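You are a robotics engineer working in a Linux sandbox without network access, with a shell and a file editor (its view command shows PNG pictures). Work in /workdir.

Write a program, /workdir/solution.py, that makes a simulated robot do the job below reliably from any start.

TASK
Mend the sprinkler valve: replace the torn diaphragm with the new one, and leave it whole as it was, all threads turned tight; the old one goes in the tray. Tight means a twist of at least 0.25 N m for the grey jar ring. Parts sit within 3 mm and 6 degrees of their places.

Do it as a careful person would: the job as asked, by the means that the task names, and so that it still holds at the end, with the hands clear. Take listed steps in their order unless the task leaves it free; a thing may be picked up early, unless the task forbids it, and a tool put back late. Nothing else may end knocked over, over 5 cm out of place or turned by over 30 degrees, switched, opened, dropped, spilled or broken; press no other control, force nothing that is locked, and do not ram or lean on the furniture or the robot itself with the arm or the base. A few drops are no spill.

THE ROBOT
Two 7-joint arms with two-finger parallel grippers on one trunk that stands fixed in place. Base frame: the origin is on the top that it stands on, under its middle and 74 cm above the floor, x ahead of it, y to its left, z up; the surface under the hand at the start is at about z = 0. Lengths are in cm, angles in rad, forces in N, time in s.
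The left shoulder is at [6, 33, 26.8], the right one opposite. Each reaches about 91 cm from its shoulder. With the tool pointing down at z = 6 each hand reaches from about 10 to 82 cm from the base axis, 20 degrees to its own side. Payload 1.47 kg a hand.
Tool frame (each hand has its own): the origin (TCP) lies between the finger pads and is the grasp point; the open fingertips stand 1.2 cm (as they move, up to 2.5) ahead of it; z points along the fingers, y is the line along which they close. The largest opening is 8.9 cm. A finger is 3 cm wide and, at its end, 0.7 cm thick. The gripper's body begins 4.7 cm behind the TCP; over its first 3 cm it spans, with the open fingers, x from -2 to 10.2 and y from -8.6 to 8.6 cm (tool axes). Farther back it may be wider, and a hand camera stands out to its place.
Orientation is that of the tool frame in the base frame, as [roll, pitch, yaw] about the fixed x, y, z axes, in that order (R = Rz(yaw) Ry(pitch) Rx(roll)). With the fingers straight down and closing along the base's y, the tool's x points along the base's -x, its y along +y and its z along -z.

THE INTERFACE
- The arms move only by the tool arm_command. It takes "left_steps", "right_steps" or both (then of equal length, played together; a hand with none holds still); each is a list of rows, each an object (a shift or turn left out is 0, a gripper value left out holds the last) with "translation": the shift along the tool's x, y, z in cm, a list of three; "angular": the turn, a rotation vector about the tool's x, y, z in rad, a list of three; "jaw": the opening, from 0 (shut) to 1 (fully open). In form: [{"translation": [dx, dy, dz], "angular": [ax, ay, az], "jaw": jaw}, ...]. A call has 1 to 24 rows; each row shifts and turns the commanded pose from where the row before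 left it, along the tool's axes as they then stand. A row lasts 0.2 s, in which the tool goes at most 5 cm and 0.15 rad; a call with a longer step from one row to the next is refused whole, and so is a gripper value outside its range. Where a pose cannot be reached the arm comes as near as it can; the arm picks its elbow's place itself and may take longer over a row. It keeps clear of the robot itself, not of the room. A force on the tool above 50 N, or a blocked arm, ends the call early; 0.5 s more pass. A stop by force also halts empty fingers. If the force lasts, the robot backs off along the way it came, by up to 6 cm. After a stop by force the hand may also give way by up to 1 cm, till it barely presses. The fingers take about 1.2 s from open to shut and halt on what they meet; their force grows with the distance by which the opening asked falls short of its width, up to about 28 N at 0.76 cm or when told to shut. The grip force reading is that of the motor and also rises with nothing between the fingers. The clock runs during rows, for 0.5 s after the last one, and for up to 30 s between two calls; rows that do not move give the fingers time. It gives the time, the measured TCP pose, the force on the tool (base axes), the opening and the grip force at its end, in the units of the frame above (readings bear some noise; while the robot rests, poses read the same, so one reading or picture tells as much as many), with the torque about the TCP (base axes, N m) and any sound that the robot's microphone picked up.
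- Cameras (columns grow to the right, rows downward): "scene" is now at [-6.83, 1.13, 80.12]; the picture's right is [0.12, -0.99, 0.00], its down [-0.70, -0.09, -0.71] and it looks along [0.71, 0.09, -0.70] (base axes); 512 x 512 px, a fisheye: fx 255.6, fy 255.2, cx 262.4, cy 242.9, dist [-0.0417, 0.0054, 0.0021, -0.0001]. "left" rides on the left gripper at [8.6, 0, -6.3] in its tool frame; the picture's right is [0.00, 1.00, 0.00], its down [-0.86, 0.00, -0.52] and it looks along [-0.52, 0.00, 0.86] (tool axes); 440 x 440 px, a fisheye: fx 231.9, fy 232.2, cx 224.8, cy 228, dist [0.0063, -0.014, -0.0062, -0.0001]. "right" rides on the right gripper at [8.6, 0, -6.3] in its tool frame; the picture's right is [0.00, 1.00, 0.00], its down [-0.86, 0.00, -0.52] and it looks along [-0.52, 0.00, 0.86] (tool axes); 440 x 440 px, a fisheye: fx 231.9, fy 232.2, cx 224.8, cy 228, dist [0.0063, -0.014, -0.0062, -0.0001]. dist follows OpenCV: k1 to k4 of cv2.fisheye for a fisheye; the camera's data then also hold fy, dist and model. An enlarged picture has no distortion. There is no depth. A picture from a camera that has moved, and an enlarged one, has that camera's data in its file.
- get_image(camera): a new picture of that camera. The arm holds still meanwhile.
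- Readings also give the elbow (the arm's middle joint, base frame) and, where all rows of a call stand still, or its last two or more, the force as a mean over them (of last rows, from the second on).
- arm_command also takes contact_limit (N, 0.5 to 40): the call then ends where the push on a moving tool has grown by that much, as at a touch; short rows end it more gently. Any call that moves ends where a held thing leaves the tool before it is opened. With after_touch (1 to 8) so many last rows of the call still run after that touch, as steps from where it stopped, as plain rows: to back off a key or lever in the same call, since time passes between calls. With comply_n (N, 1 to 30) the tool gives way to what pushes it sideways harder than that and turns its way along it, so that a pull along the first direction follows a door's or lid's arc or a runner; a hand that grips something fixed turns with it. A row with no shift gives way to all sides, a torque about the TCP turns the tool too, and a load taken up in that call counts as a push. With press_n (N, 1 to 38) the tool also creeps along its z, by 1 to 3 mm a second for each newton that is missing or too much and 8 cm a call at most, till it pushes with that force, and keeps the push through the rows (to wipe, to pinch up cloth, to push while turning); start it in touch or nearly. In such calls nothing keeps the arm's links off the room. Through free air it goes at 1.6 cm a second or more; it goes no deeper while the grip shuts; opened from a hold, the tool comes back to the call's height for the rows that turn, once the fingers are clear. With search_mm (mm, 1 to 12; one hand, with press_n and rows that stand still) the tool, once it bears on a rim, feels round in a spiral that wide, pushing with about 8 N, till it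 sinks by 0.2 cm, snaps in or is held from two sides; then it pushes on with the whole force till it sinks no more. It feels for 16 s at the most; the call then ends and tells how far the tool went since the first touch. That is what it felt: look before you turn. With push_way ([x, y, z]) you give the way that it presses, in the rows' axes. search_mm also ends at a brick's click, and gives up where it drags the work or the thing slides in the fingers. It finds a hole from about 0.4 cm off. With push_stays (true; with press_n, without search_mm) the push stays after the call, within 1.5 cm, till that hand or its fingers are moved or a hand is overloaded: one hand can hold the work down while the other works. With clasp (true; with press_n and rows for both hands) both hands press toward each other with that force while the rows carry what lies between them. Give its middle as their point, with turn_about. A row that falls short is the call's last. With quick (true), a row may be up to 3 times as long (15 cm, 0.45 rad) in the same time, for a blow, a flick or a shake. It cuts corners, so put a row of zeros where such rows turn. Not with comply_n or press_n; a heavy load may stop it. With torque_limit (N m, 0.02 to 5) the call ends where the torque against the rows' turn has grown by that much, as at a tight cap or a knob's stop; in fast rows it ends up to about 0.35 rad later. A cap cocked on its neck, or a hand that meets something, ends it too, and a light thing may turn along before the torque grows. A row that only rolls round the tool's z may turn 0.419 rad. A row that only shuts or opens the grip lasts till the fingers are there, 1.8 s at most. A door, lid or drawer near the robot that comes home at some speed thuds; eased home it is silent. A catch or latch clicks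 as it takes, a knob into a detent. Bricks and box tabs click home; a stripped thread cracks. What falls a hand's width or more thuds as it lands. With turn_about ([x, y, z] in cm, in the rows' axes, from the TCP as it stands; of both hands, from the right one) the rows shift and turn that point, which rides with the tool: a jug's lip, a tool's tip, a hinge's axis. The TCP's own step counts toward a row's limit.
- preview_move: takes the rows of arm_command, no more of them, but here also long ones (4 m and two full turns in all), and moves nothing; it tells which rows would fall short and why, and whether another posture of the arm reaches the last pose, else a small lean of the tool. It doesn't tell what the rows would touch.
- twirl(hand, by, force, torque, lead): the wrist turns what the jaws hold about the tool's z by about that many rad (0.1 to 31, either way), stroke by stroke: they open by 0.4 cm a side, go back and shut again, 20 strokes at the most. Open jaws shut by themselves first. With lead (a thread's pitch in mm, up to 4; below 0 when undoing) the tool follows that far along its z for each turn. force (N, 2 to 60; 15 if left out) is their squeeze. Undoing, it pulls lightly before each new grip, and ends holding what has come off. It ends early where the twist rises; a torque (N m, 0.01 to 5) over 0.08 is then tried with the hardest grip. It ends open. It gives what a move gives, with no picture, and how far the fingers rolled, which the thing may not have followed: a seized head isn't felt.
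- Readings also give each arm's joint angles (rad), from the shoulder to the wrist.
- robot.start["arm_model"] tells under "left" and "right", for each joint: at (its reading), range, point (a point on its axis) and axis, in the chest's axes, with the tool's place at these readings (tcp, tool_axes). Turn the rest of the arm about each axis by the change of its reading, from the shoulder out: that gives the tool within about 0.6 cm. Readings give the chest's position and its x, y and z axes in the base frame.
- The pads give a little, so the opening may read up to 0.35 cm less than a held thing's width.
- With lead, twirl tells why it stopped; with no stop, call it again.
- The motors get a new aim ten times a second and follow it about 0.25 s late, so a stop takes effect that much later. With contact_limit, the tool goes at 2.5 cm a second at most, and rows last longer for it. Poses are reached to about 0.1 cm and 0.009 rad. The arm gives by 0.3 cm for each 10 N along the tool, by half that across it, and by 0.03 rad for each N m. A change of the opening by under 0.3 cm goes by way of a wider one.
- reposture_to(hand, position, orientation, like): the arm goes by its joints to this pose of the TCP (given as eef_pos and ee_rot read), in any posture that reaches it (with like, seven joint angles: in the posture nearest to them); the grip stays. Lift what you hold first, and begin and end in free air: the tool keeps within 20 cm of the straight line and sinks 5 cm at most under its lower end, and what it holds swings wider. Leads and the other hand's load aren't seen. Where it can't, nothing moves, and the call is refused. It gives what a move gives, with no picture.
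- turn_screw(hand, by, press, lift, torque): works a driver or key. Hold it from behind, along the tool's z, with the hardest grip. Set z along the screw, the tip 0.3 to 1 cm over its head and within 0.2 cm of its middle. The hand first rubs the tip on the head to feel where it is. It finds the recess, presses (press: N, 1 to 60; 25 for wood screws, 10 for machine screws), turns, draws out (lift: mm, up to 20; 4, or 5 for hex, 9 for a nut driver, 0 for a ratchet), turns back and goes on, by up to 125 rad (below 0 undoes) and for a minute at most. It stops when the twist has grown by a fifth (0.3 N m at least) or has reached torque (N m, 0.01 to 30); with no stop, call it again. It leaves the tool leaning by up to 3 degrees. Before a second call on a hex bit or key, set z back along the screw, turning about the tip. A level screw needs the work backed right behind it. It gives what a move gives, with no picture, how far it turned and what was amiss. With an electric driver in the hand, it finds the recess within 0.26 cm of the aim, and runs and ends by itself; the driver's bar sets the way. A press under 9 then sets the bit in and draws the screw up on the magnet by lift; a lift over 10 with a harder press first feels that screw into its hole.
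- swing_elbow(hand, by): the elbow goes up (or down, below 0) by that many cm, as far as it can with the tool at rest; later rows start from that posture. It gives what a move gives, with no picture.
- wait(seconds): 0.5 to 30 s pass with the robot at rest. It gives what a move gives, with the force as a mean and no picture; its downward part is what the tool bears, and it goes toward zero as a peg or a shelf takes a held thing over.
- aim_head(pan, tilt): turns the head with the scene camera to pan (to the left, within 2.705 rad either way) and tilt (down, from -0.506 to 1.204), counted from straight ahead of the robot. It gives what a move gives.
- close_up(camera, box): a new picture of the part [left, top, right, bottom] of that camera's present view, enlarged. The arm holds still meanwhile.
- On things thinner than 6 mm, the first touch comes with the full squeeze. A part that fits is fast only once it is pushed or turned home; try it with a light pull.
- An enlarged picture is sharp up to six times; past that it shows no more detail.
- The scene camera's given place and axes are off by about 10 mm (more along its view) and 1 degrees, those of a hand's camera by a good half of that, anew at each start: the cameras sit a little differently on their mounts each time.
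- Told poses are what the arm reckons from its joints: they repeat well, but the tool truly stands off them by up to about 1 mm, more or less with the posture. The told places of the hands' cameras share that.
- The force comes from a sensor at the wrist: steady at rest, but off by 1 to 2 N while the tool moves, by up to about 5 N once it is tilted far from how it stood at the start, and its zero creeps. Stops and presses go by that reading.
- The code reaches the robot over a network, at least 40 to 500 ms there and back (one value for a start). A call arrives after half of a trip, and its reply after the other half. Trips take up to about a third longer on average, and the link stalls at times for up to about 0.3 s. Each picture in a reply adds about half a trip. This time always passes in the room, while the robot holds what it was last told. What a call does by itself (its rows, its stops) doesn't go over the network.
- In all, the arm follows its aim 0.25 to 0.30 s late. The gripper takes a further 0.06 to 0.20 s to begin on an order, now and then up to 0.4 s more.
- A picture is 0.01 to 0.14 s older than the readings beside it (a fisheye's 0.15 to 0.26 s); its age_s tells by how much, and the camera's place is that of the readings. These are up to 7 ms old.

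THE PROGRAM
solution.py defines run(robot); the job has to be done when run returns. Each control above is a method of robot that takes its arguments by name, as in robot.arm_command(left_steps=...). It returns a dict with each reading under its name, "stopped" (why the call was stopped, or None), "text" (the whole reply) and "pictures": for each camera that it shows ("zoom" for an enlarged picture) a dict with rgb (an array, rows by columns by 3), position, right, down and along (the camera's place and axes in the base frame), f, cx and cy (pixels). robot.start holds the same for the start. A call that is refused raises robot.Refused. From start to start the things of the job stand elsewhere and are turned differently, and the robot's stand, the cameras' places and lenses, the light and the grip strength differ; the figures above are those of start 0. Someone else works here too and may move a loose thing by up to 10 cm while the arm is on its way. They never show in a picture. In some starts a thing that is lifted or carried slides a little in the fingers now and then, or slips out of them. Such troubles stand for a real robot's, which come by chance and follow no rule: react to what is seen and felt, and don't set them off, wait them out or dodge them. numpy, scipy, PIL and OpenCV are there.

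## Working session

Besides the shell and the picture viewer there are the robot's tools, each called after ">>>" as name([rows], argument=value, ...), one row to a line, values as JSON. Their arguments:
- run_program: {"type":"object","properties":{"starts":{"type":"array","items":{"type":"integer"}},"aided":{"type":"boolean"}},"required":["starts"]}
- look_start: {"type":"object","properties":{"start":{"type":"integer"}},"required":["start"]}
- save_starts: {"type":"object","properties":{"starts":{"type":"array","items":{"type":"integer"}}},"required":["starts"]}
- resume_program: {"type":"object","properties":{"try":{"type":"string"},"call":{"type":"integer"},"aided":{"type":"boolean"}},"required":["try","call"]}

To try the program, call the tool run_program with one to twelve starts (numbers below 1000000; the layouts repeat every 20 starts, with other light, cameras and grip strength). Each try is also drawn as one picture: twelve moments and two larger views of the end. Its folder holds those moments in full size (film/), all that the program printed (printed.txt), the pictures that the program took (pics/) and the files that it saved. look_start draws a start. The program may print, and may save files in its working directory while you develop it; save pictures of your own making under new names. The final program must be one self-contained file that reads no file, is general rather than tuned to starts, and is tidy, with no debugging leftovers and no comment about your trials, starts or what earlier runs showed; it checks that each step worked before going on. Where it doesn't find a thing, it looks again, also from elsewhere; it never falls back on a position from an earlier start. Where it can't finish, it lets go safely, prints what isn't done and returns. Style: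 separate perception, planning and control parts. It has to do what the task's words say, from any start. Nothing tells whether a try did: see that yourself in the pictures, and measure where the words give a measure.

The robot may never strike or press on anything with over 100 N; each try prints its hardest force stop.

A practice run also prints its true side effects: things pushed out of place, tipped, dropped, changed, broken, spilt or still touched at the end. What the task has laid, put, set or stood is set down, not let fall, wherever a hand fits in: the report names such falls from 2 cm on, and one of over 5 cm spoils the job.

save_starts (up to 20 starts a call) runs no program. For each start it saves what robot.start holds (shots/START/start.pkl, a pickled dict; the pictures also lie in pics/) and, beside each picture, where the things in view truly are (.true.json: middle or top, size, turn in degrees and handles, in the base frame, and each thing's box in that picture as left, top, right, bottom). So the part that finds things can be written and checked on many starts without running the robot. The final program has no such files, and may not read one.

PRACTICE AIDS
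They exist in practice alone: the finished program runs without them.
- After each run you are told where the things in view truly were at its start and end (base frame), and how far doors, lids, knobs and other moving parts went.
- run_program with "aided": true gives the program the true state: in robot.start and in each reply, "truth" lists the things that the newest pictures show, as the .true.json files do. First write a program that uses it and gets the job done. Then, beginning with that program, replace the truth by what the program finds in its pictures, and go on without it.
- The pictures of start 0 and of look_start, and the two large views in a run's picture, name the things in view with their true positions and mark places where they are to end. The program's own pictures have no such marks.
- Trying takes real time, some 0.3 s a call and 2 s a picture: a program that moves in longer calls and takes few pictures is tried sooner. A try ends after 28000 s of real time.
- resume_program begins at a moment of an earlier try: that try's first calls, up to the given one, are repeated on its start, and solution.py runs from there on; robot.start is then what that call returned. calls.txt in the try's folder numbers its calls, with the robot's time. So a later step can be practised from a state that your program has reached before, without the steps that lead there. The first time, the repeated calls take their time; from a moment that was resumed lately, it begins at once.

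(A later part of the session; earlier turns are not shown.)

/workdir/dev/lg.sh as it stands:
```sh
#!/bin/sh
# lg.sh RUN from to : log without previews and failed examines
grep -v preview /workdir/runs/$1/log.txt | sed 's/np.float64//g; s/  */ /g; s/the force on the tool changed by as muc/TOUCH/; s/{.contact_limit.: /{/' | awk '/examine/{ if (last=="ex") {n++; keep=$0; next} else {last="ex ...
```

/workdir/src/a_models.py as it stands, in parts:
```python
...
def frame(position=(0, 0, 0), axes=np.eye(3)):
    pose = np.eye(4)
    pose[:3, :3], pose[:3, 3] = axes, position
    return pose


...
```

```bash
cd /workdir; cat src/z_debug.py; cat dev/build.sh; wc -l src/*.py
```

```text
# ---- debugging (development only)
import pickle, traceback
#CFG
np.set_printoptions(suppress=True, precision=2, linewidth=200)
LOG = open('log.txt', 'w'); DATA = []; LAST = {'drops': 0, 'elbow': 99}
def log(*a): print(*a, file=LOG, flush=True)
def tr(name):
    for t in LAST.get('truth') or []:
        if name.split()[-1] in t['name'] and (name.split()[0] in t['name']): return f"TRUE {t['centre']} foot {t['foot_top_z'][0]} tilt {t['tilt']}"
    return ''
class Spy:
    def __init__(s, r):
        s.r = r; s.start = r.start; s.Refused = r.Refused; s.n = 0
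        if CFG.get('resume') or CFG.get('restore') or CFG.get('again'): s.start = {**r.wait(seconds=0.5), 'pictures': {c: r.get_image(camera=c)['pictures'][c] for c in ('left', 'right', 'scene')}}
        LAST['rng'] = np.random.default_rng(int(abs(s.start['left_eef_pos'][0] * 1000 + s.start['pictures']['left']['rgb'].sum())) + CFG.get('seed', 0))
    def inject(s, k):
        job, rng = LAST.get('job'), LAST['rng']
        if job is None or job.arm.part is None or LAST['drops'] >= CFG.get('drops', 0) or 'press_n' in k: return None
        arm = job.arm; key = arm.side + '_steps'; rows = k.get(key); part = arm.part
        if not rows or 'jaw' in rows[0] or arm.grasp.kind or part.name not in CFG.get('parts', [part.name]): return None
        if apart(arm.aim, arm.valve) < 2 and arm.aim[2, 3] < part.seat + part.grip + 1.2: return None
        if apart(arm.aim, arm.valve) < 2 and rng.random() > CFG.get('valve', 1): return None
        if rng.random() > CFG['p'] * min(len(rows), 8) / 5: return None
        cut = int(rng.integers(1, len(rows) + 1)); LAST['drops'] += 1
        wide = {'jaw': min(1, (arm.grasp.width + 1.5) / MAX_GAP)}; shut = {'jaw': part.squeeze / MAX_GAP}
        r = s.r.arm_command(**{**k, key: rows[:cut]}); s.n += 1
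        p = np.array(r[arm.side + '_eef_pos']); far = np.hypot(*(p[:2] - arm.valve[:2, 3])) > 7
        tilt = rng.uniform(*CFG.get('tilts', (0.5, 0.95))) if far and p[2] > 7 and rng.random() < CFG.get('tilt', 0) else 0
        at = frame(p, Rotation.from_euler('xyz', r[arm.side + '_ee_rot']).as_matrix()); obst = job.table.obstacles()
        while tilt > 0.05 and obst.room(transform(at @ frame(axes=turn(y=tilt)), Fingers(arm.gap + 1.5).underside())).min() < 3: tilt -= 0.1
        tilt = max(tilt, 0) * (tilt > 0.05)
        log(f'NOTE inject drop of {part.name} at', p, 'tilt', round(tilt, 2))
        if tilt:
            s.r.arm_command(**{key: [{'angular': [0, tilt / 8, 0]}] * 8}); s.n += 2
        s.r.arm_command(**{key: [wide, {}, {}, {}]}); s.n += 1
        if tilt: s.r.arm_command(**{key: [{'angular': [0, -tilt / 8, 0]}] * 8})
        r = s.r.arm_command(**{key: [shut]})
        return {**r, 'stopped': 'injected'}
    def __getattr__(s, name):
        f = getattr(s.r, name)
        def g(**k):
            r = s.inject(k) if name == 'arm_command' else None
            s.n += 1; r = r or f(**k)
            if 'truth' in r: LAST['truth'] = r['truth']
            if name == 'preview_move' and 'fall short' in r['text']: log(f'  #{s.n} preview', r['text'][:130].replace('\n', ' '))
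            if name in ('arm_command', 'twirl'):
                side = k.get('hand') or ('left' if 'left_steps' in k else 'right')
                known = ('stopped in', 'time_s', 'left_', 'right_', 'chest', 'head', 'left joints', 'right joints', 'stops so far')
                extra = [l[:200] for l in r['text'].split('\n') if not l.startswith(known)]
                opts = {a: b for a, b in k.items() if 'steps' not in a}
                if r[side + '_elbow'][2] < min(45, LAST['elbow'] - 2): LAST['elbow'] = r[side + '_elbow'][2]; log(f'  #{s.n} NOTE low elbow', r[side + '_elbow'], r[side + '_eef_pos'], r[side + '_ee_rot'])
                if r['stopped'] or extra or 'press_n' in k:
                    log(f'  #{s.n} t{r["time_s"]} {side}', opts, r[side + '_eef_pos'], 'F', r[side + '_force'], 'gap', r[side + '_finger_gap'], (r['stopped'] or '').split('):')[-1][:(40 if 'as much as was asked' in (r['stopped'] or '') else 160)], *extra)
            return r
        return g
_look = Arm.look
def look(self, point, radius):
    v = _look(self, point, radius); LAST['view'] = v
    return v
Arm.look = look
_locate = locate
def locate(view, shape, guesses, *a, **k):
    s = _locate(view, shape, guesses, *a, **k); LAST['found'] = s; LAST['guess'] = guesses[0]
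    return s
def keep(part, v, pose, guess, **k):
    j = LAST['job']
    DATA.append(dict(n=j.link.robot.n, part=part.name, rgb=v.rgb, f=v.f, c=v.centre, camera=v.camera, tool=v.tool, gap=j.arm.gap, pose=pose, guess=guess, held=j.arm.part is not None, valve=j.arm.valve, inside=[q.name for q in j.table.inside], truth=LAST.get('truth'), **k))
def lean_text(pose): return f'lean {np.degrees(lean_of(pose)):.0f}' + (f' yaw {np.degrees(np.arctan2(pose[1, 2], pose[0, 2])):.0f}' if lean_of(pose) > 0.1 else '')
_sight = Job.sight
def sight(self, part, guess, reach, upright=None):
    p = _sight(self, part, guess, reach, upright); s = LAST['found']
    keep(part, LAST['view'], s.pose, guess)
    log(f'  #{self.link.robot.n} sight {part.name}', 'OK' if p is not None else 'NO', round(s.support, 2), s.pose[:3, 3], 'd', (s.pose - guess)[:3, 3], lean_text(s.pose), tr(part.name))
    return p
Job.sight = sight
_tumbled = locate_tumbled
def locate_tumbled(view, part, point, *a):
    out = list(_tumbled(view, part, point, *a)); best = max(out or [Sighting(frame(point), 0)], key=lambda s: s.support)
    keep(part, view, best.pose, frame(point), examined=True)
    log(f"  #{LAST['job'].link.robot.n} examine", point, np.array([s.support for s in out]), middle_of(part.shape, best.pose), lean_text(best.pose), tr(part.name))
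    return out
_tri = triangulate
def triangulate(first, second, shape, pose, screens):
    s = _tri(first, second, shape, pose, screens)
    if s.support > 0.5: log('     fused', round(s.support, 2), middle_of(shape, s.pose), lean_text(s.pose))
    return s
_hiding = Table.hiding_places
def hiding_places(self, view, spot):
    out = _hiding(self, view, spot); j = LAST['job']
    DATA.append(dict(n=j.link.robot.n, part='wide', rgb=view.rgb, f=view.f, c=view.centre, camera=view.camera, tool=view.tool, gap=j.arm.gap, spot=spot, places=out, truth=LAST.get('truth'), table=pickle.dumps({**self.__dict__, 'inside': [p.name for p in self.inside], 'loose': {p.name: v for p, v in self.loose.items()}, 'lost': {}})))
    log(f'  #{j.link.robot.n} wide', spot[:2, 3], len(out))
    return out
Table.hiding_places = hiding_places
_track = track_held
def track_held(view, shape, expected, screens):
    s = _track(view, shape, expected, screens); j = LAST['job']; part = j.arm.part
    keep(part, view, s.pose, expected)
    log(f'  #{j.link.robot.n} held {part.name}', 'askew' if s is LAST['found'] else 'slid', round(s.support, 2), s.pose[:3, 3], 'd', view.tool[:3, :3].T @ (s.pose - expected)[:3, 3], lean_text(s.pose), tr(part.name))
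    return s
def spy(cls, name, after=None, before=None):
    f = getattr(cls, name)
    def g(self, *a, **k):
        if cls is Job: LAST['job'] = self
        log(f'#{self.link.robot.n} t{self.link.readings["time_s"]} {name}', *[x.name if isinstance(x, Part) else x[:3, 3] for x in a if isinstance(x, (Part, np.ndarray))], *[f'width {x.width:.2f} kind {x.kind}' for x in a if isinstance(x, Grasp)])
        if before: before(self, *a)
        try: r = f(self, *a, **k)
        except Trouble as e: log('  !!', name, type(e).__name__, e); raise
        if after: log('   ', *after(self))
        return r
    setattr(cls, name, g)
def mover(j, part=None):
    rng = LAST['rng']
    if rng.random() < CFG.get('mover', 0):
        a = rng.uniform(0, 7); d = rng.uniform(1, 10) * np.array([np.cos(a), np.sin(a)]); log('NOTE belief moved', d)
        if part is None: j.table.tray = shifted(j.table.tray, *d)
        elif part in j.table.loose: j.table.loose[part] = shifted(j.table.loose[part], *d)
for n_ in ('set_down', 'insert', 'search', 'take_from_valve', 'unscrew_ring', 'tighten_ring', 'check_tray'): spy(Job, n_)
spy(Job, 'pick_up', before=mover); spy(Job, 'discard', before=mover)
spy(Job, 'take', lambda j: ('kind', j.arm.part and j.arm.grasp.kind, 'gap', j.arm.gap, 'tilt', np.degrees(np.arcsin(j.arm.pose[2, 0])).round(), 'twist', round(j.arm.twist, 2), 'elbow', j.arm.reading('elbow')))
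spy(Arm, 'release', lambda a: ('tilt', np.degrees(np.arcsin(a.pose[2, 0])).round(), 'twist', round(a.twist, 2), 'elbow', a.reading('elbow')))
spy(Job, 'calibrate', lambda j: (j.arm.side, j.arm.valve[:3, 3], (inverse(NOMINAL_MOUNT) @ j.arm.mount)[:3, 3], 'offset', j.arm.offset, 'told', j.arm.told_mount[:3, 3]))
spy(Job, 'find_tray', lambda j: (j.table.tray[:2, 3],))
spy(Job, 'survey', lambda j: ('yaw', np.degrees(np.arctan2(j.table.board[1, 0], j.table.board[0, 0])).round(1), 'tray', None if j.table.tray is None else j.table.tray[:2, 3], 'new', [p[:2, 3] for p in j.table.loose.values()], cv2.imwrite('map.png', np.dstack([j.table.obstacles().heights * 9 + 60 * (j.table.obstacles().heights > 0), j.table.bare * 90, 0 * j.table.bare]).clip(0, 255).astype(np.uint8)[::-1, ::-1])),
    before=lambda j: setattr(j, 'arm', j.arms[int(CFG.get('right', 0))]))
spy(Arm, 'line_up', lambda a: ('err', (a.pose @ a.grip - a.valve)[:2, 3], 'z', (a.pose @ a.grip)[2, 3].round(2)))
if CFG.get('reach'):
    def work(j):
        j.survey(); j.table.loose.clear(); j.table.inside = []; j.table.inside = [TORN, SPRING, BONNET, RING]
        for arm in j.arms:
            j.use(arm)
            for p in CFG['reach']:
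                j.table.loose[NEW] = frame([*p, 0]); res = []
                try:
                    res.append('hover %d' % j.hover(frame([*p, 0]), 13.2))
                    for rough in (False, True):
                        g = j.reach_for(NEW, [], rough)
                        res.append('none' if g is None else 'kind %d head %.0f tilt %.0f w %.1f' % (g.kind, np.degrees(heading_of(g.tool)), np.degrees(np.arcsin(g.tool[2, 0])), g.width))
                        if g is not None: break
                except Trouble as e: res.append(str(e))
                log('REACH', arm.side, p, *res)
    Job.work = work
if CFG.get('resume'):
    _table = Table.__init__
    def table_init(t):
        _table(t); t.inside = []; t.board = frame([99, 0, 0])
        for part, p in zip((RING, BONNET, SPRING, TORN), CFG['resume']): t.loose[part] = frame(p)
    Table.__init__ = table_init
    _survey = Job.survey
    def survey(j): _survey(j); j.binned = True
    Job.survey = survey
if CFG.get('again'):
    inside_, loose_, lost_ = CFG['again']
    _table = Table.__init__
    def table_init(t):
        _table(t); t.inside = [globals()[k] for k in inside_]; t.loose = {globals()[k]: frame(p) for k, p in loose_.items()}
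    Table.__init__ = table_init
    _survey = Job.survey
    def survey(j):
        _survey(j); j.binned = True; t = j.table; t.loose.pop(NEW, None); t.inside = [globals()[k] for k in inside_]; t.lost = {globals()[k]: frame(p) for k, p in lost_.items()}
    Job.survey = survey
if CFG.get('restore'):
    _work = Job.work
    def work(j):
        LAST['job'] = j; run_, loose, lost = CFG['restore']; t = j.table
        t.__dict__.update(pickle.loads([d for d in pickle.load(open(f'/workdir/runs/{run_}/data.pkl', 'rb')) if d['part'] == 'wide'][-1]['table']))
        t.inside = [NEW, SPRING]; t.loose = {globals()[k]: frame(p) for k, p in loose.items()}; t.lost = {globals()[k]: frame(p) for k, p in lost.items()}
        j.surveyed = j.binned = True
        j.use(j.arm); _work(j)
    Job.work = work
_run = run
def run(robot):
    try: _run(Spy(robot))
    except Exception: log(traceback.format_exc()); raise
    finally: pickle.dump(DATA, open('data.pkl', 'wb'))
#!/bin/sh
cd /workdir; if [ "$1" = final ]; then cat src/[a-y]_*.py > solution.py; else cat src/[a-z]_*.py | sed "s/^#CFG/CFG = dict($1)/" > solution.py; fi; python -m py_compile solution.py; wc -l solution.py
   303 src/a_models.py
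   410 src/b_perception.py
   427 src/c_planning.py
   221 src/d_control.py
   608 src/e_job.py
   176 src/z_debug.py
  2145 total
```

```bash
cd /workdir; python - <<'E'
p='src/z_debug.py'
s=open(p).read()
s=s.replace("_table(t); t.inside = [globals()[k] for k in inside_]; t.loose","_table(t); t.board = frame([99, 0, 0]); t.inside = [globals()[k] for k in inside_]; t.loose")
open(p,'w').write(s)
E
sh dev/build.sh "again=(['NEW'],dict(RING=(20.3,6.3,0),BONNET=(42.6,0.8,0),TORN=(38,-17.6,0.4)),dict(SPRING=(43.3,19.3,0)))"; cat src/e_job.py
```

```text
2145 solution.py
# ======================================================================================
# The job
# ======================================================================================

STROKE = 3.0
TIGHT = 0.45        # N m
ATTEMPTS = 8        # at picking a part up
SETBACKS = 6        # that one step may suffer
BROKEN_FIT = (ValueError, cv2.error)    # what a fit raises on a picture that gives it nothing to go by

Step = namedtuple('Step', 'name action essential', defaults=[True])


class Job:
    def __init__(self, robot):
        self.link = Link(robot)
        self.link.settle()
        self.arms = [Arm(self.link, 'left'), Arm(self.link, 'right')]
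        self.table = Table()
        self.surveyed = self.binned = self.tight = self.checked = False

    # ---- getting about ----------------------------------------------------------------

    def rest(self, arm):
        """Takes an arm up and out to its own side."""
        aside = frame([40, arm.sign * 54, max(36.0, arm.aim[2, 3])], downward(arm.sign * 0.55))
        if not self.surveyed or self.travel([aside]) is None:
            with suppress(FellShort):
                arm.move(at_height(arm.aim, aside[2, 3]))
            arm.move(aside)

    def travel(self, tools, rise=0.0, tries=8):
        """Goes to `rise` over the first of the tool poses that is in reach and gives that pose, else None."""
        arm = self.arm
        obstacles = self.table.obstacles()
        remaining = list(tools)
        for _ in range(min(tries, len(remaining))):
            tool = remaining.pop(0)
            for route in plan_routes(obstacles, arm.side, arm.aim, standoff(tool, rise), arm.body()):
                if arm.can_follow([*route, tool]):
                    try:
                        for stop in route:
                            arm.keep_elbow_up()
                            arm.move(stop)
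                        return tool
                    except FellShort:
                        break
            remaining.sort(key=lambda other: np.trace(other[:3, :3].T @ tool[:3, :3]) > 2.85)
        return None

    def hover(self, place, height, eyes=()):
        """Goes over or next to a place so that the camera sees it, not as from given eyes; tells whether it could."""
        arm, point = self.arm, place[:3, 3]
        for spot in (place, in_the_open(place, 7)):
            tools = [tool_over(spot, heading, height) for heading in headings_at(arm.side, spot)]
            tools = [tool for tool in tools if transform(inverse(tool), point)[0] > -4]
            tools = [tool for tool in tools
                     if all(angle_between((tool @ NOMINAL_MOUNT)[:3, 3] - point, eye - point) > 0.45 for eye in eyes)]
            if self.travel(rank_tools(self.table.obstacles(), arm.side, tools, arm.gap, point)) is not None:
                return True
        return False

    def open_for(self, width):
        """Sets the empty fingers for a thing of that width; lifts them first if they would meet something."""
        arm = self.arm
        swept = np.vstack([Fingers(gap).underside() for gap in np.linspace(arm.gap, opening_for(width), 8)])
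        if self.table.obstacles().room(transform(arm.aim, swept)).min() < 0.5:
            arm.move(standoff(arm.aim, 4))
        arm.set_gap(opening_for(width))

    def use(self, arm):
        """Changes to an arm, and calibrates its camera if that has not been done."""
        if arm is not self.arm:
            self.rest(self.arm)
            self.arm = arm
        if arm.valve is None:
            self.calibrate()

    def other_arm(self):
        return self.arms[self.arm is self.arms[0]]

    # ---- looking ----------------------------------------------------------------------

    def head_view(self, point, radius):
        camera = camera_pose(self.link.robot.get_image(camera='scene')['pictures']['scene'])
        picture = self.link.close_up('scene', transform(inverse(camera), point), radius)
        return View(picture, camera_pose(picture))

    def spot_valve(self):
        """Looks for the valve with the head camera; gives a wide view and the pose of the valve's board in it."""
        for pan, tilt in ((0, 1.19), (0.4, 1.0), (-0.4, 1.0)):
            self.link.act('aim_head', pan=pan, tilt=tilt)
            wide = self.head_view([27, 0, 0], 50)
            for board in find_boards(wide, Table.POINTS):
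                close = self.head_view(board[:3, 3] + [0, 0, 10], 8)
                valve = locate(close, self.table.stack(), [board], 3, FREE * 0.3)
                if valve.support > 0.58:
                    return wide, frame(valve.pose[:3, 3], board[:3, :3])
        raise Trouble('the valve was not found')

    def survey(self):
        """Finds the valve, the tray and the new diaphragm and maps the table."""
        table = self.table = Table()
        for arm in self.arms:
            self.rest(arm)
        wide, board = self.spot_valve()
        table.board = at_height(board, 0)
        table.clutter += 20 * (Table.POINTS[..., 0] > board[0, 3] + 14)
        self.use(self.arm)
        wide.camera = shifted(wide.camera, *(self.arm.valve - board)[:3, 3])
        table.board = frame(self.arm.valve[:3, 3], board[:3, :3])
        table.board = refine([wide], BOARD_TOP, table.board, [1e-4] * 5 + [0.1]).pose
        tray = find_tray(wide, Table.POINTS)
        table.tray = tray.pose if tray.support > 0.4 else None
        table.survey(wide)
        blue = blobs(Table.POINTS, wide.colours(Table.POINTS + [0, 0, 1.6])['blue'], 1, 16)
        blue = [pose for pose in blue if not table.on_card(pose)]
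        if blue:
            table.loose[NEW] = min(blue, key=lambda pose: apart(pose, table.board))
            table.survey(wide)
        else:
            table.lose(NEW, table.board)
        self.surveyed = True

    def calibrate(self):
        """Looks at the valve from several sides to learn its place and the hand camera's."""
        arm, shape = self.arm, self.table.stack()
        calibration = Calibration(shape, frame(self.table.board[:3, 3]))
        arm.set_gap(MAX_GAP)
        poses = [(0, 12, 0), (0, 4, -1.9), (0, 4, 1.9), (5, 5, 0), (0, 2, 0), (0, 7, 1), (-4, 5, -1), (0, 9, -0.5)]
        for aside, rise, twist in poses:
            valve = calibration.valve()
            height = shape.height + (rise if calibration.views else max(rise, 9))
            if self.travel([tool_over(valve, outward(arm.side, valve) + twist, height) @ frame([0, aside, 0])]) is None:
                continue
            doubt = 2.0 if calibration.views else 4.5
            calibration.add(arm.look(valve[:3, 3] + [0, 0, shape.height - 3], 3.2 + 0.8 * doubt), doubt)
            arm.mount = calibration.mount()
            self.table.board = frame(calibration.valve()[:3, 3], self.table.board[:3, :3])
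            if len(calibration.views) >= 5 and np.median(calibration.finish()) > 0.5:
                arm.adopt(calibration)
                return
        raise Trouble(f'the {arm.side} camera could not be calibrated on the valve')

    def screens(self, part):
        return [(self.table.stack(without=part), self.arm.valve)]

    def seat_of(self, part):
        return shifted(self.arm.valve, z=part.seat)

    def look_at(self, part, pose, reach):
        shape = part.shape
        return self.arm.look(middle_of(shape, pose), max(shape.radius, shape.height / 2) + reach + 0.5)

    def sight(self, part, guess, reach, upright=None):
        """Looks for a part near a pose with the hand camera; gives its pose or None.

        `upright` tells that it stands level at the guessed height; it is taken from the guess if left out.
        """
        upright = lean_of(guess) < 1e-3 if upright is None else upright
        view = self.look_at(part, guess, reach)
        found = locate(view, part.shape, [guess], reach, LEVEL if upright else FREE, self.screens(part))
        if not is_recognised([view], part, found, self.screens(part)):
            return None
        floor = self.table.floor(middle_of(part.shape, found.pose))
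        return found.pose if upright else grounded(view, part.shape, found.pose, floor)

    def is_seated(self, part, foot):
        pose = self.sight(part, shifted(self.arm.valve, z=foot), 0.5, upright=False)
        return pose is not None and abs(pose[2, 3] - foot) < 0.3 and lean_of(pose) < 0.08

    def vantage_points(self, first):
        """Goes over a place and then over the rest of the table, giving a wide view from each."""
        spots = [frame([x, self.table.board[1, 3] + y, 0]) for x in (14, 36) for y in (-34, -16, 0, 16)]
        for spot in [first] + sorted(spots, key=lambda spot: apart(spot, first)):
            if self.hover(frame([max(spot[0, 3], 17), spot[1, 3], 0]), 24):
                yield spot, self.arm.look(spot[:3, 3], 19)

    def examine(self, part, point):
        """Looks at a point from two sides for a part that may lie in any way; gives its pose or None.

        A clear first sighting that the second look does not bear out is tried from further sides.
        """
        table, shape, screens = self.table, part.shape, self.screens(part)

        def candidates(near, reach):
            view = self.look_at(part, frame(near), reach + 1)
            return view, [found for found in locate_tumbled(view, part, near, reach, screens)
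                          if found.support > 0.9 * SEEN[part] and table.allows(part, found.pose)]

        far, first = candidates(point, 3.5)
        if not first:
            return None
        best = max(first, key=lambda found: found.support)
        near, eyes = np.r_[middle_of(shape, best.pose)[:2], point[2]], [far.camera[:3, 3]]
        for _ in range(3 if best.support > SEEN[part] + 0.1 else 1):
            if not self.hover(frame(near), 10 + shape.height, eyes):
                break
            close, second = candidates(near, 2.5)
            eyes.append(close.camera[:3, 3])
            fits = ([triangulate(far, close, shape, found.pose, screens) for found in first]
                    + [triangulate(close, far, shape, found.pose, screens) for found in second])
            for found in sorted(fits, key=lambda fit: -fit.support):
                if is_recognised([far, close], part, found, screens, expected=False) and table.allows(part, found.pose):
                    return grounded(close, shape, found.pose, table.floor(middle_of(shape, found.pose)))
        return None

    def search(self, part):
        """Finds a lost part, be it in the valve, on it or anywhere on the table."""
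        table, last, seat = self.table, self.table.lost[part], self.seat_of(part)
        self.open_for(part.width)
        near_valve = apart(last, seat) < 7
        if near_valve and self.hover(seat, part.grip + 6) and self.is_seated(part, part.seat):
            table.put_inside(part)
            return
        for spot, view in self.vantage_points(last):
            for point in table.hiding_places(view, spot) + [seat[:3, 3]] * int(near_valve and apart(spot, seat) < 20):
                pose = self.examine(part, point)
                if pose is not None:
                    table.put_loose(part, pose)
                    return
        raise Trouble(f'the {part.name} was not found')

    def keep_track(self, part, reach):
        """Looks at a loose part again, and searches for it if it has gone; tells whether it was still there."""
        seen = self.sight(part, self.table.place_of(part), reach)
        if seen is None:
            self.table.lose(part, self.table.place_of(part))
            self.search(part)
        else:
            self.table.loose[part] = seen
        return seen is not None

    def find_tray(self):
        first = self.table.board if self.table.tray is None else self.table.tray
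        for spot, view in self.vantage_points(first):
            points = patch_around(spot, 20, 0.4)
            held = [] if self.arm.part is None else [(self.arm.part.shape, view.tool @ self.arm.grip)]
            tray = find_tray(view, points, view.screened(points, held))
            if tray.support > 0.55:
                self.table.tray = tray.pose
                return
        raise Trouble('the tray was not found')

    def check_grip(self):
        """Measures anew how the held part sits in the fingers."""
        arm = self.arm
        arm.settle()
        view = self.look_at(arm.part, arm.pose @ arm.grip, 0.7)
        found = track_held(view, arm.part.shape, view.tool @ arm.grip, self.screens(arm.part))
        if found.support > SEEN[arm.part]:
            arm.grip = inverse(view.tool) @ found.pose

    # ---- handling ---------------------------------------------------------------------

    def lower_onto(self, tool, force):
        """Feels its way down to a grasp; tells whether it got there."""
        return not self.arm.feel(tool, force, 0.4) or self.arm.pose[2, 3] < tool[2, 3] + 0.3

    def take(self, part, pose, grasp):
        """Shuts the fingers on a part; tells whether they hold it.

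        In a rough grasp the part may swing round, and so be held narrower than planned.
        """
        arm = self.arm
        arm.set_gap(max(part.squeeze, grasp.width - 0.7) if grasp.kind == SLANTED else part.squeeze)
        least = part.squeeze + 0.2 if grasp.kind == ANYHOW else grasp.width - 0.3
        if not least < arm.gap < grasp.width + 0.15:
            arm.set_gap(opening_for(grasp.width))
            return False
        seen = self.sight(part, pose, 0.5)
        arm.hold(part, pose if seen is None else seen, grasp.kind)
        return True

    def check_seat(self, part):
        """Lifts the open hand off a part in the valve and makes sure that the part is seated."""
        self.arm.move(shifted(self.arm.aim, z=4))
        if not self.is_seated(part, part.seat):
            self.table.lose(part, self.arm.valve)
            raise Trouble(f'the {part.name} is not seated')

    def take_from_valve(self, part):
        arm, seat = self.arm, self.seat_of(part)
        self.open_for(part.width)
        tools = [tool_over(seat, outward(arm.side, seat) + twist, part.grip) for twist in (0, 1, -1)]
        tool = self.travel(tools, rise=4)
        if tool is None:
            raise Trouble('the valve is out of reach')
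        if not (self.lower_onto(tool, 6) and self.take(part, seat, Grasp(tool, part.width, UPRIGHT))):
            self.check_seat(part)
            raise Trouble(f'the fingers did not get hold of the {part.name}')
        self.lift_out()

    def lift(self, rise):
        """Draws the held part straight up, or puts it back if it catches; tells whether it came free."""
        arm, start = self.arm, self.arm.aim
        if not arm.feel(shifted(start, z=rise), 8, 0.4):
            return True
        arm.feel(shifted(start, z=-0.5), 12)
        arm.release()
        return False

    def lift_out(self):
        """Lifts the held part till it is clear of the valve."""
        arm, part = self.arm, self.arm.part
        self.table.inside.remove(part)
        if not self.lift(self.table.stack().height + 1.0 - (arm.aim @ arm.grip)[2, 3]):
            self.table.put_inside(part)
            raise Trouble(f'the {part.name} caught on the valve')

    def reach_for(self, part, failed, rough):
        """Goes over the best grasp of a loose part that is in reach and gives it, else None.

        Headings like those that have `failed` come last, as do those from which the bonnet can't be turned back.
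        """
        arm, pose = self.arm, self.table.place_of(part)
        shunned = failed + [outward(arm.side, arm.valve) + yaw_of(pose) + np.pi] * (part is BONNET)
        grasps = rank_grasps(self.table, arm.side, part, pose, rough)
        grasps.sort(key=lambda grasp: sum(abs(wrap(heading_of(grasp.tool) - heading)) < 0.6 for heading in shunned))
        if not grasps:
            return None
        widths = [grasp.width for grasp in grasps]
        self.open_for(min(widths))
        tool = self.travel([grasp.tool for grasp in grasps], rise=6)
        chosen = next((grasp for grasp in grasps if grasp.tool is tool), None)
        if chosen is not None and chosen.width > min(widths):
            arm.set_gap(opening_for(chosen.width))
        return chosen

    def pick_up(self, part):
        """Takes a loose part with the arm that reaches it; roughly if neither reaches a proper grasp."""
        table, shape, failed, out_of_reach = self.table, part.shape, [], Counter()
        for _ in range(ATTEMPTS):
            arm, pose = self.arm, table.place_of(part)
            grasp = self.reach_for(part, failed, rough=out_of_reach[arm] > 0)
            if grasp is None:
                out_of_reach[arm] += 1
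                if out_of_reach[self.other_arm()] > 1:
                    break
                if out_of_reach[self.other_arm()] < out_of_reach[arm]:
                    self.use(self.other_arm())
                continue
            if not self.keep_track(part, 2.0):
                failed.append(heading_of(grasp.tool))
                continue
            seen = table.place_of(part)
            if not are_alike(shape, seen, pose, 0.8):
                continue
            tool = shifted(grasp.tool, *(middle_of(shape, seen) - middle_of(shape, pose)))
            arm.move(standoff(tool, 6))
            if self.lower_onto(tool, 5):
                pose = self.sight(part, seen, 1.0)
                if pose is None and grasp.kind != UPRIGHT:
                    pose = seen
                in_place = pose is not None and are_alike(shape, pose, seen, 0.4)
                if in_place and self.take(part, pose, grasp) and self.lift(1.5):
                    del table.loose[part]
                    arm.move(standoff(arm.aim, 4.5))
                    return
            failed.append(heading_of(tool))
            arm.move(standoff(tool, 6))
        table.lose(part, table.place_of(part))
        raise Trouble(f'the {part.name} could not be picked up')

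    def set_down(self, place, slack):
        """Stands the held part on a place; tells whether it met the surface there, at most `slack` too high."""
        arm, part = self.arm, self.arm.part
        tools = rank_tools(self.table.obstacles(), arm.side,
                           [arm.tool_for(place, heading) for heading in headings_at(arm.side, place)],
                           opening_for(arm.grasp.width), place[:3, 3] + [0, 0, part.shape.height])
        tool = self.travel(tools, rise=6.5, tries=4)
        if tool is None:
            return False
        self.check_grip()
        tool = arm.tool_for(place, heading_of(tool))
        arm.move(shifted(tool, z=6.5))
        touched = arm.feel(shifted(tool, z=1.0), 5, 0.4) or arm.feel(shifted(tool, z=-2.7 * slack), 2.5)
        hand_sunk = max(0.0, place[2, 3] - transform(tool, Fingers(arm.gap).underside())[:, 2].min())
        if not touched or arm.pose[2, 3] > tool[2, 3] + hand_sunk + slack:
            arm.move(shifted(tool, z=6.5))
            return False
        stood = arm.pose @ arm.grip
        self.table.loose[part] = frame([*stood[:2, 3], place[2, 3]], turn(z=yaw_of(stood)))
        arm.release()
        arm.move(shifted(arm.aim, z=5))
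        self.keep_track(part, 1.0)
        return True

    def park(self):
        part = self.arm.part
        for attempt, spot in zip(range(10), self.table.parking_spots(part)):
            if self.set_down(spot, min(0.3 + 0.3 * attempt, 1.2)):
                return
        raise Trouble(f'no place was found for the {part.name}')

    def fetch(self, part):
        """Sees to it that the hand holds that part upright, or nothing; a toppled part is stood up first."""
        for _ in range(ATTEMPTS):
            if self.arm.part is not None and (self.arm.part is not part or self.arm.grasp.kind != UPRIGHT):
                self.park()
            if self.arm.part is part:
                return
            self.pick_up(part)
        raise Trouble(f'the {part.name} could not be stood up')

    def insert(self):
        """Lowers the held part onto its seat in the valve; the bonnet is turned as it was at first."""
        arm, part = self.arm, self.arm.part
        seat = self.seat_of(part)
        clear = self.table.stack().height + SLIDE + 1.0 - part.seat
        middle = outward(arm.side, seat)
        as_it_was = np.clip(wrap(heading_of(arm.aim) - yaw_of(arm.aim @ arm.grip) - middle), -2.55, 2.55)
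        twists = [as_it_was] * (part is BONNET) + [0, 1, -1]
        tool = self.travel([arm.tool_for(seat, middle + twist) for twist in twists], rise=clear)
        if tool is None:
            raise Trouble('the valve is out of reach')

        def over_seat(height):
            return shifted(arm.tool_for(seat, heading_of(tool)), z=height)

        def gap_to_seat():
            return (arm.pose @ arm.grip)[2, 3] - part.seat

        self.check_grip()
        arm.move(over_seat(clear))
        for attempt in range(4):
            arm.feel(over_seat(part.entry + 0.5), 4, 0.4)
            self.check_grip()
            arm.move(over_seat(part.entry + 0.5))
            arm.line_up(seat)
            arm.feel(shifted(arm.aim, z=-part.entry - 0.7), 2.5)
            if gap_to_seat() > 0.25:
                arm.press(6, **({'comply_n': 1} if attempt < 2 else {'search_mm': 3}))
            if gap_to_seat() <= 0.25:
                return
            arm.move(shifted(arm.aim, z=part.entry + 0.5 - gap_to_seat()))
        self.park()
        raise Trouble(f'the {part.name} did not go in')

    # ---- the ring's thread ------------------------------------------------------------

    def grip_ring(self, twist):
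        """Takes the ring on the valve, with the wrist turned by `twist`."""
        arm = self.arm
        arm.set_gap(opening_for(RING.width))
        height = self.table.ring_foot + RING.grip
        tool = tool_over(arm.valve, outward(arm.side, arm.valve) + twist, height)
        if apart(arm.aim, tool) < 0.6 and abs(arm.aim[2, 3] - height) < 1.2:
            arm.move(tool_over(arm.valve, heading_of(arm.aim), height))
            arm.roll(wrap(heading_of(arm.aim) - outward(arm.side, arm.valve)) - twist)
        elif self.travel([tool], rise=6) is None or not self.lower_onto(tool, 6):
            raise Trouble('the fingers did not get down to the ring')
        arm.set_gap(RING.squeeze)
        if abs(arm.gap - RING.width) > 0.3:
            arm.set_gap(opening_for(RING.width))
            raise Trouble('the fingers did not get hold of the ring')

    def turn_ring(self, angle, **options):
        """Gives the ring one stroke; tells whether that was stopped."""
        self.grip_ring(angle / 2)
        stopped = self.arm.roll(angle, rate=0.3, lead=PITCH, **options)
        self.table.ring_foot = np.clip(self.table.ring_foot - PITCH * angle / (2 * np.pi), RING_HOME, RING.seat)
        return stopped

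    def unscrew_ring(self):
        arm = self.arm
        for _ in range(16):
            self.turn_ring(-STROKE)
            if not arm.feel(shifted(arm.aim, z=0.6), 5):
                arm.hold(RING, frame(transform(arm.pose, [0, 0, RING.grip])))
                self.lift_out()
                return
        raise Trouble('the ring did not come off')

    def let_go_of_ring(self):
        self.arm.set_gap(opening_for(RING.width))
        self.arm.move(shifted(self.arm.aim, z=4))

    def tighten_ring(self):
        """Screws the ring down, makes sure that it is home and not cocked, and only then turns it tight."""
        arm = self.arm
        for _ in range(12):
            if self.turn_ring(STROKE, torque_limit=0.12):
                break
        self.let_go_of_ring()
        if not self.is_seated(RING, RING_HOME):
            self.unscrew_ring()
            raise Trouble('the ring did not go down on its thread')
        self.table.ring_foot = RING_HOME
        self.grip_ring(STROKE / 2)
        reply = self.link.act('twirl', hand=arm.side, by=4, force=30, torque=TIGHT, lead=10 * PITCH)
        arm.aim = arm.pose
        self.let_go_of_ring()
        if 'rose to the torque' not in reply['text'] or not self.is_seated(RING, RING_HOME):
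            raise Trouble('the ring is not tight')
        self.tight = True

    # ---- the steps --------------------------------------------------------------------

    def take_out(self, part):
        self.fetch(None)
        if part is RING:
            self.unscrew_ring()
        else:
            self.take_from_valve(part)

    def discard(self):
        if self.is_binned():
            self.check_tray()
            return
        self.fetch(TORN)
        for attempt in range(4):
            self.find_tray()
            if self.set_down(frame([*self.table.tray[:2, 3], TRAY_FLOOR]), 0.3 + 0.3 * attempt):
                self.check_tray()
                return
        raise Trouble('the tray could not be reached')

    def is_binned(self):
        pose = self.table.loose.get(TORN)
        return pose is not None and self.table.in_tray(middle_of(TORN.shape, pose)) and bottom_of(TORN.shape, pose) < 1

    def check_tray(self):
        """Makes sure that the torn diaphragm lies in the tray."""
        self.binned = False
        self.find_tray()
        self.keep_track(TORN, 1.0)
        if not self.is_binned():
            raise Trouble('the torn diaphragm is not in the tray')
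        self.binned, self.checked = True, self.tight

    def install(self, part):
        self.fetch(part)
        self.insert()
        self.arm.release()
        self.table.put_inside(part)
        self.check_seat(part)

    def remaining(self):
        """The steps that are still to be done, in their order."""
        table, steps = self.table, []
        if not self.surveyed:
            steps.append(Step('find the valve', self.survey))
        steps += [Step(f'find the {part.name}', partial(self.search, part), part is not TORN) for part in table.lost]
        steps += [Step(f'lift the {part.name} off the valve', partial(self.fetch, part))
                  for part, pose in table.loose.items() if table.on_valve(pose)]
        if TORN in table.inside:
            steps += [Step(f'take out the {part.name}', partial(self.take_out, part)) for part in table.inside[::-1]]
        if not self.binned:
            steps.append(Step('put the torn diaphragm in the tray', self.discard, False))
        steps += [Step(f'put in the {part.name}', partial(self.install, part))
                  for part in (NEW, SPRING, BONNET, RING) if TORN in table.inside or part not in table.inside]
        if not self.tight:
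            steps.append(Step('tighten the ring', self.tighten_ring))
        if self.binned and not self.checked:
            steps.append(Step('check the tray', self.check_tray, False))
        return steps

    def work(self):
        """Goes through the steps till none is left or one that the rest depend on has failed too often.

        The other arm takes over at every second setback of a step.
        """
        setbacks, stuck = Counter(), False
        while True:
            steps = [step for step in self.remaining() if step.essential or setbacks[step.name] < SETBACKS]
            if not steps or setbacks[steps[0].name] >= SETBACKS:
                return
            step = steps[0]
            try:
                if stuck:
                    stuck = False
                    self.fetch(None)
                    self.use(self.other_arm())
                else:
                    step.action()
            except (Trouble, *BROKEN_FIT) as trouble:
                print(f'{step.name}: {trouble}')
                setbacks[step.name] += 1
                if isinstance(trouble, Dropped):
                    self.table.lose(trouble.part, trouble.place)
                else:
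                    stuck = self.surveyed and setbacks[step.name] % 2 == 0

    def let_go(self):
        """Lowers a part that is still held onto whatever is below."""
        if self.arm.part is not None:
            self.arm.feel(at_height(self.arm.aim, 2), 4, 0.4)
            self.arm.release()

    def finish(self):
        """Puts down what is still held and takes the hand clear."""
        for action in (partial(self.fetch, None), self.let_go, partial(self.rest, self.arm)):
            try:
                action()
            except (Trouble, *BROKEN_FIT) as trouble:
                print(trouble)


def run(robot):
    job = Job(robot)
    try:
        job.work()
    finally:
        job.finish()
    undone = [step.name for step in job.remaining()]
    print('Not done: ' + '; '.join(undone) if undone else 'The valve is mended and the torn diaphragm is in the tray.')
```

>>> resume_program(try="051_start413", call=260, aided=true)

```text
start 413: the program ran to its end; ended at 884 s after 236 calls; force stops 0; side effects: none; picture: runs/053_start413/film.png
truly, at the start (base frame, cm): new diaphragm middle [24.1, -4.0, 1.6], turned -27.0 degrees; green valve bonnet middle [32.5, 6.0, 11.1], turned -90.0 degrees; grey jar ring middle [32.5, 6.0, 8.7], turned -90.0 degrees; scrap tray top [38.0, -17.5, 0.4], turned -90.0 degrees; tray middle [38.0, -17.5, 1.2], turned -90.0 degrees; valve leaflet middle [59.0, -2.0, 13.3], turned -81.0 degrees; orange grommet middle [38.0, -30.0, 1.9], turned -90.0 degrees; saddle washer middle [32.5, -30.0, 1.7], turned -90.0 degrees; saddle washer middle [27.0, -30.0, 1.7], turned -90.0 degrees; washer board middle [32.5, -30.0, 0.8], turned -90.0 degrees; saddle bolt middle [38.5, -37.5, 1.5], turned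 -90.0 degrees
truly, at the end (base frame, cm): new diaphragm middle [32.5, 6.0, 8.7], turned -37.0 degrees; valve spring middle [32.5, 5.9, 9.6], turned 97.0 degrees; green valve bonnet middle [32.5, 6.0, 11.1], turned -99.0 degrees; grey jar ring middle [32.5, 6.0, 8.7], turned -153.0 degrees; torn diaphragm middle [38.0, -17.6, 2.0], turned -44.0 degrees; scrap tray top [38.0, -17.5, 0.4], turned -90.0 degrees; drilled pipe middle [42.6, -59.0, 2.5], turned -90.0 degrees; saddle leaflet middle [60.9, -59.0, 13.3], turned -90.0 degrees; pipe rest middle [42.5, -59.0, 1.1], turned -90.0 degrees; saddle bolt middle [38.5, -43.0, 1.5], turned -90.0 degrees; saddle bolt middle [38.5, -37.5, 1.5], turned -90.0 degrees; lower saddle half middle [27.5, -39.5, 1.0], turned -90.0 degrees; orange grommet middle [38.0, -30.0, 1.9], turned -90.0 degrees
put in the bonnet: the bonnet slipped out of the fingers
The valve is mended and the torn diaphragm is in the tray.
```

```bash
cd /workdir; sh dev/lg.sh 053_start413 1 90 190
```

```text
#1 t462.6 survey
#10 t472.8 calibrate
 left [32.53 6.1 0. ] [0.18 0.71 0.62] offset [ 0.06 0.12 -0. ] told [ 8.75 -0.01 -6.26]
 yaw 89.3 tray [ 38. -17.5] new [array([20.3, 6.3]), array([42.6, 0.8]), array([ 38. , -17.6]), array([37.05, 6.78])] True
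#37 t518.7 search spring
 #43 wide [43.3 19.3] 8
 #44 examine [46.92 18.87 0. ] [0.7 0.25 0.85 0.43 0.45] [47.02 18.52 0.83] lean 10 yaw -48 TRUE [47.2, 18.2, 1.1] foot 0.0 tilt 180
   ... 0 more
 #49 examine [47.02 18.52 0. ] [0.72 0.5 0.75 0.55 0.62] [47.4 18.4 1.1] lean 16 yaw -165 TRUE [47.2, 18.2, 1.1] foot 0.0 tilt 180
 fused 0.63 [47.16 18.37 1.06] lean 1
 fused 0.68 [47.16 18.35 1.1 ] lean 1
 fused 0.63 [47.18 18.34 1.06] lean 0
 fused 0.56 [47.22 18.4 1.45] lean 15 yaw -158
#49 t539.6 pick_up spring
 #57 sight spring OK 0.71 [47.21 18.32 0. ] d [ 0.06 -0.03 0. ] lean 0 TRUE [47.2, 18.2, 1.1] foot 0.0 tilt 180
 #61 sight spring OK 0.82 [47.23 18.32 0. ] d [ 0.02 -0. 0. ] lean 0 TRUE [47.2, 18.2, 1.1] foot 0.0 tilt 180
#61 t566.6 take spring [47.23 18.32 0. ] width 1.68 kind 0
 #64 sight spring OK 0.8 [47.17 18.29 0. ] d [-0.06 -0.03 0. ] lean 0 TRUE [47.1, 18.2, 1.1] foot 0.0 tilt 180
 kind 0 gap 1.72 tilt 0.0 twist 2.15 elbow [17.02, 27.09, 53.78]
#66 t575.8 insert
 #72 held spring slid 0.77 [32.51 6.15 13.37] d [-0. 0.01 -0.01] lean 0 TRUE [32.5, 6.0, 14.4] foot 13.3 tilt 180
 #76 held spring askew 0.83 [32.58 6.13 10.72] d [-0.03 -0. 0.04] lean 0 TRUE [32.6, 6.0, 11.8] foot 10.7 tilt 180
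#77 t594.4 line_up [32.53 6.1 8.5 ]
 err [0.02 0.01] z 10.81
 #79 t600.7 left {2.5} [32.88, 5.61, 11.57] F [0.1, -0.4, 0.6] gap 1.72 TOUCH
#79 t600.7 release
 tilt -0.0 twist 0.04 elbow [8.0, 31.98, 56.53]
 #83 sight spring OK 0.85 [32.53 6.14 8.43] d [-0. 0.04 -0.07] lean 1 TRUE [32.5, 5.9, 9.6] foot 8.5 tilt 180
#83 t605.2 pick_up bonnet
 #89 sight bonnet OK 0.79 [42.56 0.96 0. ] d [-0.04 0.16 0. ] lean 0 TRUE [42.6, 0.8, 2.9] foot 0.0 tilt 0
 #93 sight bonnet OK 0.8 [42.55 0.97 0. ] d [-0.01 0.02 0. ] lean 0 TRUE [42.6, 0.8, 2.9] foot 0.0 tilt 0
#93 t621.1 take bonnet [42.55 0.97 0. ] width 2.44 kind 0
 #96 sight bonnet OK 0.81 [42.58 0.94 0. ] d [ 0.03 -0.03 0. ] lean 0 TRUE [42.6, 0.8, 2.9] foot 0.0 tilt 0
 kind 0 gap 2.44 tilt 0.0 twist -0.08 elbow [15.4, 22.1, 52.81]
#98 t630.1 insert
 #100 t632.3 left {} [42.65, 0.8, 20.46] F [0.1, -0.5, 0.6] gap 2.36 heard: thud
 #101 t633.4 left {} [42.6, 0.82, 20.38] F [-0.1, -0.5, 0.6] gap 0.0 the held thing left the tool; the commanded pose is now the measured one
 !! insert Dropped the bonnet slipped out of the fingers
#101 t633.4 search bonnet
 #107 wide [42.65 0.94] 9
 #108 examine [41.63 1.83 0. ] [0.84 0.38 0.43 0.52 0.23 0.39 0.44] [42.74 0.86 2.72] lean 0 TRUE [42.7, 0.7, 2.9] foot 0.0 tilt 0
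   ... 0 more
 #113 examine [42.74 0.86 0. ] [0.82 0.23 0.4 0.45 0.23 0.26 0.41] [42.79 0.79 2.8 ] lean 0 TRUE [42.7, 0.7, 2.9] foot 0.0 tilt 0
 fused 0.81 [42.76 0.81 2.88] lean 0
 fused 0.81 [42.76 0.8 2.88] lean 0
#113 t649.9 pick_up bonnet
 #119 sight bonnet OK 0.77 [42.76 0.79 0. ] d [-0. -0.02 0. ] lean 0 TRUE [42.7, 0.7, 2.9] foot 0.0 tilt 0
 #123 sight bonnet OK 0.84 [42.75 0.81 0. ] d [-0.01 0.02 0. ] lean 0 TRUE [42.7, 0.7, 2.9] foot 0.0 tilt 0
#123 t668.9 take bonnet [42.75 0.81 0. ] width 2.44 kind 0
 #126 sight bonnet OK 0.82 [42.78 0.83 0. ] d [0.02 0.02 0. ] lean 0 TRUE [42.8, 0.7, 2.9] foot 0.0 tilt 0
 kind 0 gap 2.4 tilt -0.0 twist -0.08 elbow [15.4, 21.81, 52.69]
#128 t677.1 insert
 #134 held bonnet askew 0.9 [32.53 6.14 13.84] d [ 0.02 -0. -0.02] lean 0 TRUE [32.5, 6.0, 16.7] foot 13.8 tilt 0
 #138 held bonnet slid 0.9 [32.54 6.08 9.51] d [ 0. -0. 0.] lean 0 TRUE [32.5, 6.0, 12.3] foot 9.5 tilt 0
#139 t693.9 line_up [32.53 6.1 8.35]
 err [-0.02 -0.01] z 9.5
 #141 t698.7 left {2.5} [32.48, 6.03, 13.85] F [0.0, -0.5, 0.8] gap 2.4 TOUCH
#141 t698.7 release
 tilt 0.0 twist 0.13 elbow [7.01, 33.89, 56.52]
 #145 sight bonnet OK 0.92 [32.57 6.14 8.32] d [ 0.04 0.03 -0.03] lean 0 TRUE [32.5, 6.0, 11.2] foot 8.3 tilt 0
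#145 t703.1 pick_up jar ring
 #151 sight jar ring OK 0.76 [20.37 6.42 -0. ] d [ 0.07 0.12 -0. ] lean 0 TRUE [20.3, 6.3, 1.0] foot 0.0 tilt 0
 #155 sight jar ring OK 0.82 [20.35 6.44 0. ] d [-0.02 0.02 0. ] lean 0 TRUE [20.3, 6.3, 1.0] foot 0.0 tilt 0
#155 t719.0 take jar ring [20.35 6.44 0. ] width 5.80 kind 0
 #158 sight jar ring OK 0.79 [20.34 6.42 0. ] d [-0.01 -0.02 0. ] lean 0 TRUE [20.3, 6.3, 1.0] foot 0.0 tilt 0
 kind 0 gap 5.76 tilt -0.0 twist 0.0 elbow [7.71, 30.31, 56.43]
#160 t727.7 insert
 #166 held jar ring slid 0.75 [32.44 6.19 17.24] d [-0. 0.01 -0.01] lean 0 TRUE [32.4, 6.1, 18.2] foot 17.2 tilt 0
 #170 held jar ring slid 0.78 [32.46 6.1 10.05] d [0. 0. 0.01] lean 0 TRUE [32.5, 6.0, 11.0] foot 10.0 tilt 0
#171 t746.5 line_up [32.53 6.1 8.45]
 err [0.04 0. ] z 10.12
 #173 t751.9 left {2.5} [32.47, 6.03, 11.02] F [-0.1, -0.4, 0.3] gap 5.76 TOUCH
#173 t751.9 release
 tilt -0.0 twist 0.03 elbow [7.9, 32.09, 56.5]
 #177 sight jar ring OK 0.72 [32.54 6.15 8.48] d [0.01 0.05 0.03] lean 0 TRUE [32.5, 6.0, 9.5] foot 8.5 tilt 0
#177 t756.4 tighten_ring
 #208 t832.9 left {'torque_limit': 0.12} [32.52, 6.0, 10.3] F [0.0, -0.4, 0.4] gap 5.84 the torque grew by the amount asked; the commanded pose is now the measured one
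 #212 sight jar ring OK 0.7 [32.62 6.1 7.77] d [ 0.08 -0.01 0.07] lean 1 TRUE [32.5, 6.0, 8.7] foot 7.7 tilt 0
 #219 t863.1 left {'hand': 'left', 'by': 4, 'force': 30, 'torque': 0.45, 'lead': 2.5} [32.4, 6.0, 10.2] F [-0.5, -0.4, 0.3] gap 7.28 the twist at the wrist rose to the torque asked for finge
 #223 sight jar ring OK 0.74 [32.57 6.11 7.72] d [0.03 0. 0.02] lean 1 TRUE [32.5, 6.0, 8.7] foot 7.7 tilt 0
#223 t867.9 check_tray
#223 t867.9 find_tray
 [ 38. -17.5]
 #229 sight torn diaphragm OK 0.83 [ 38.05 -17.41 0.4 ] d [ 0.05 0.19 -0. ] lean 0 TRUE [38.0, -17.6, 2.0] foot 0.4 tilt 0
```

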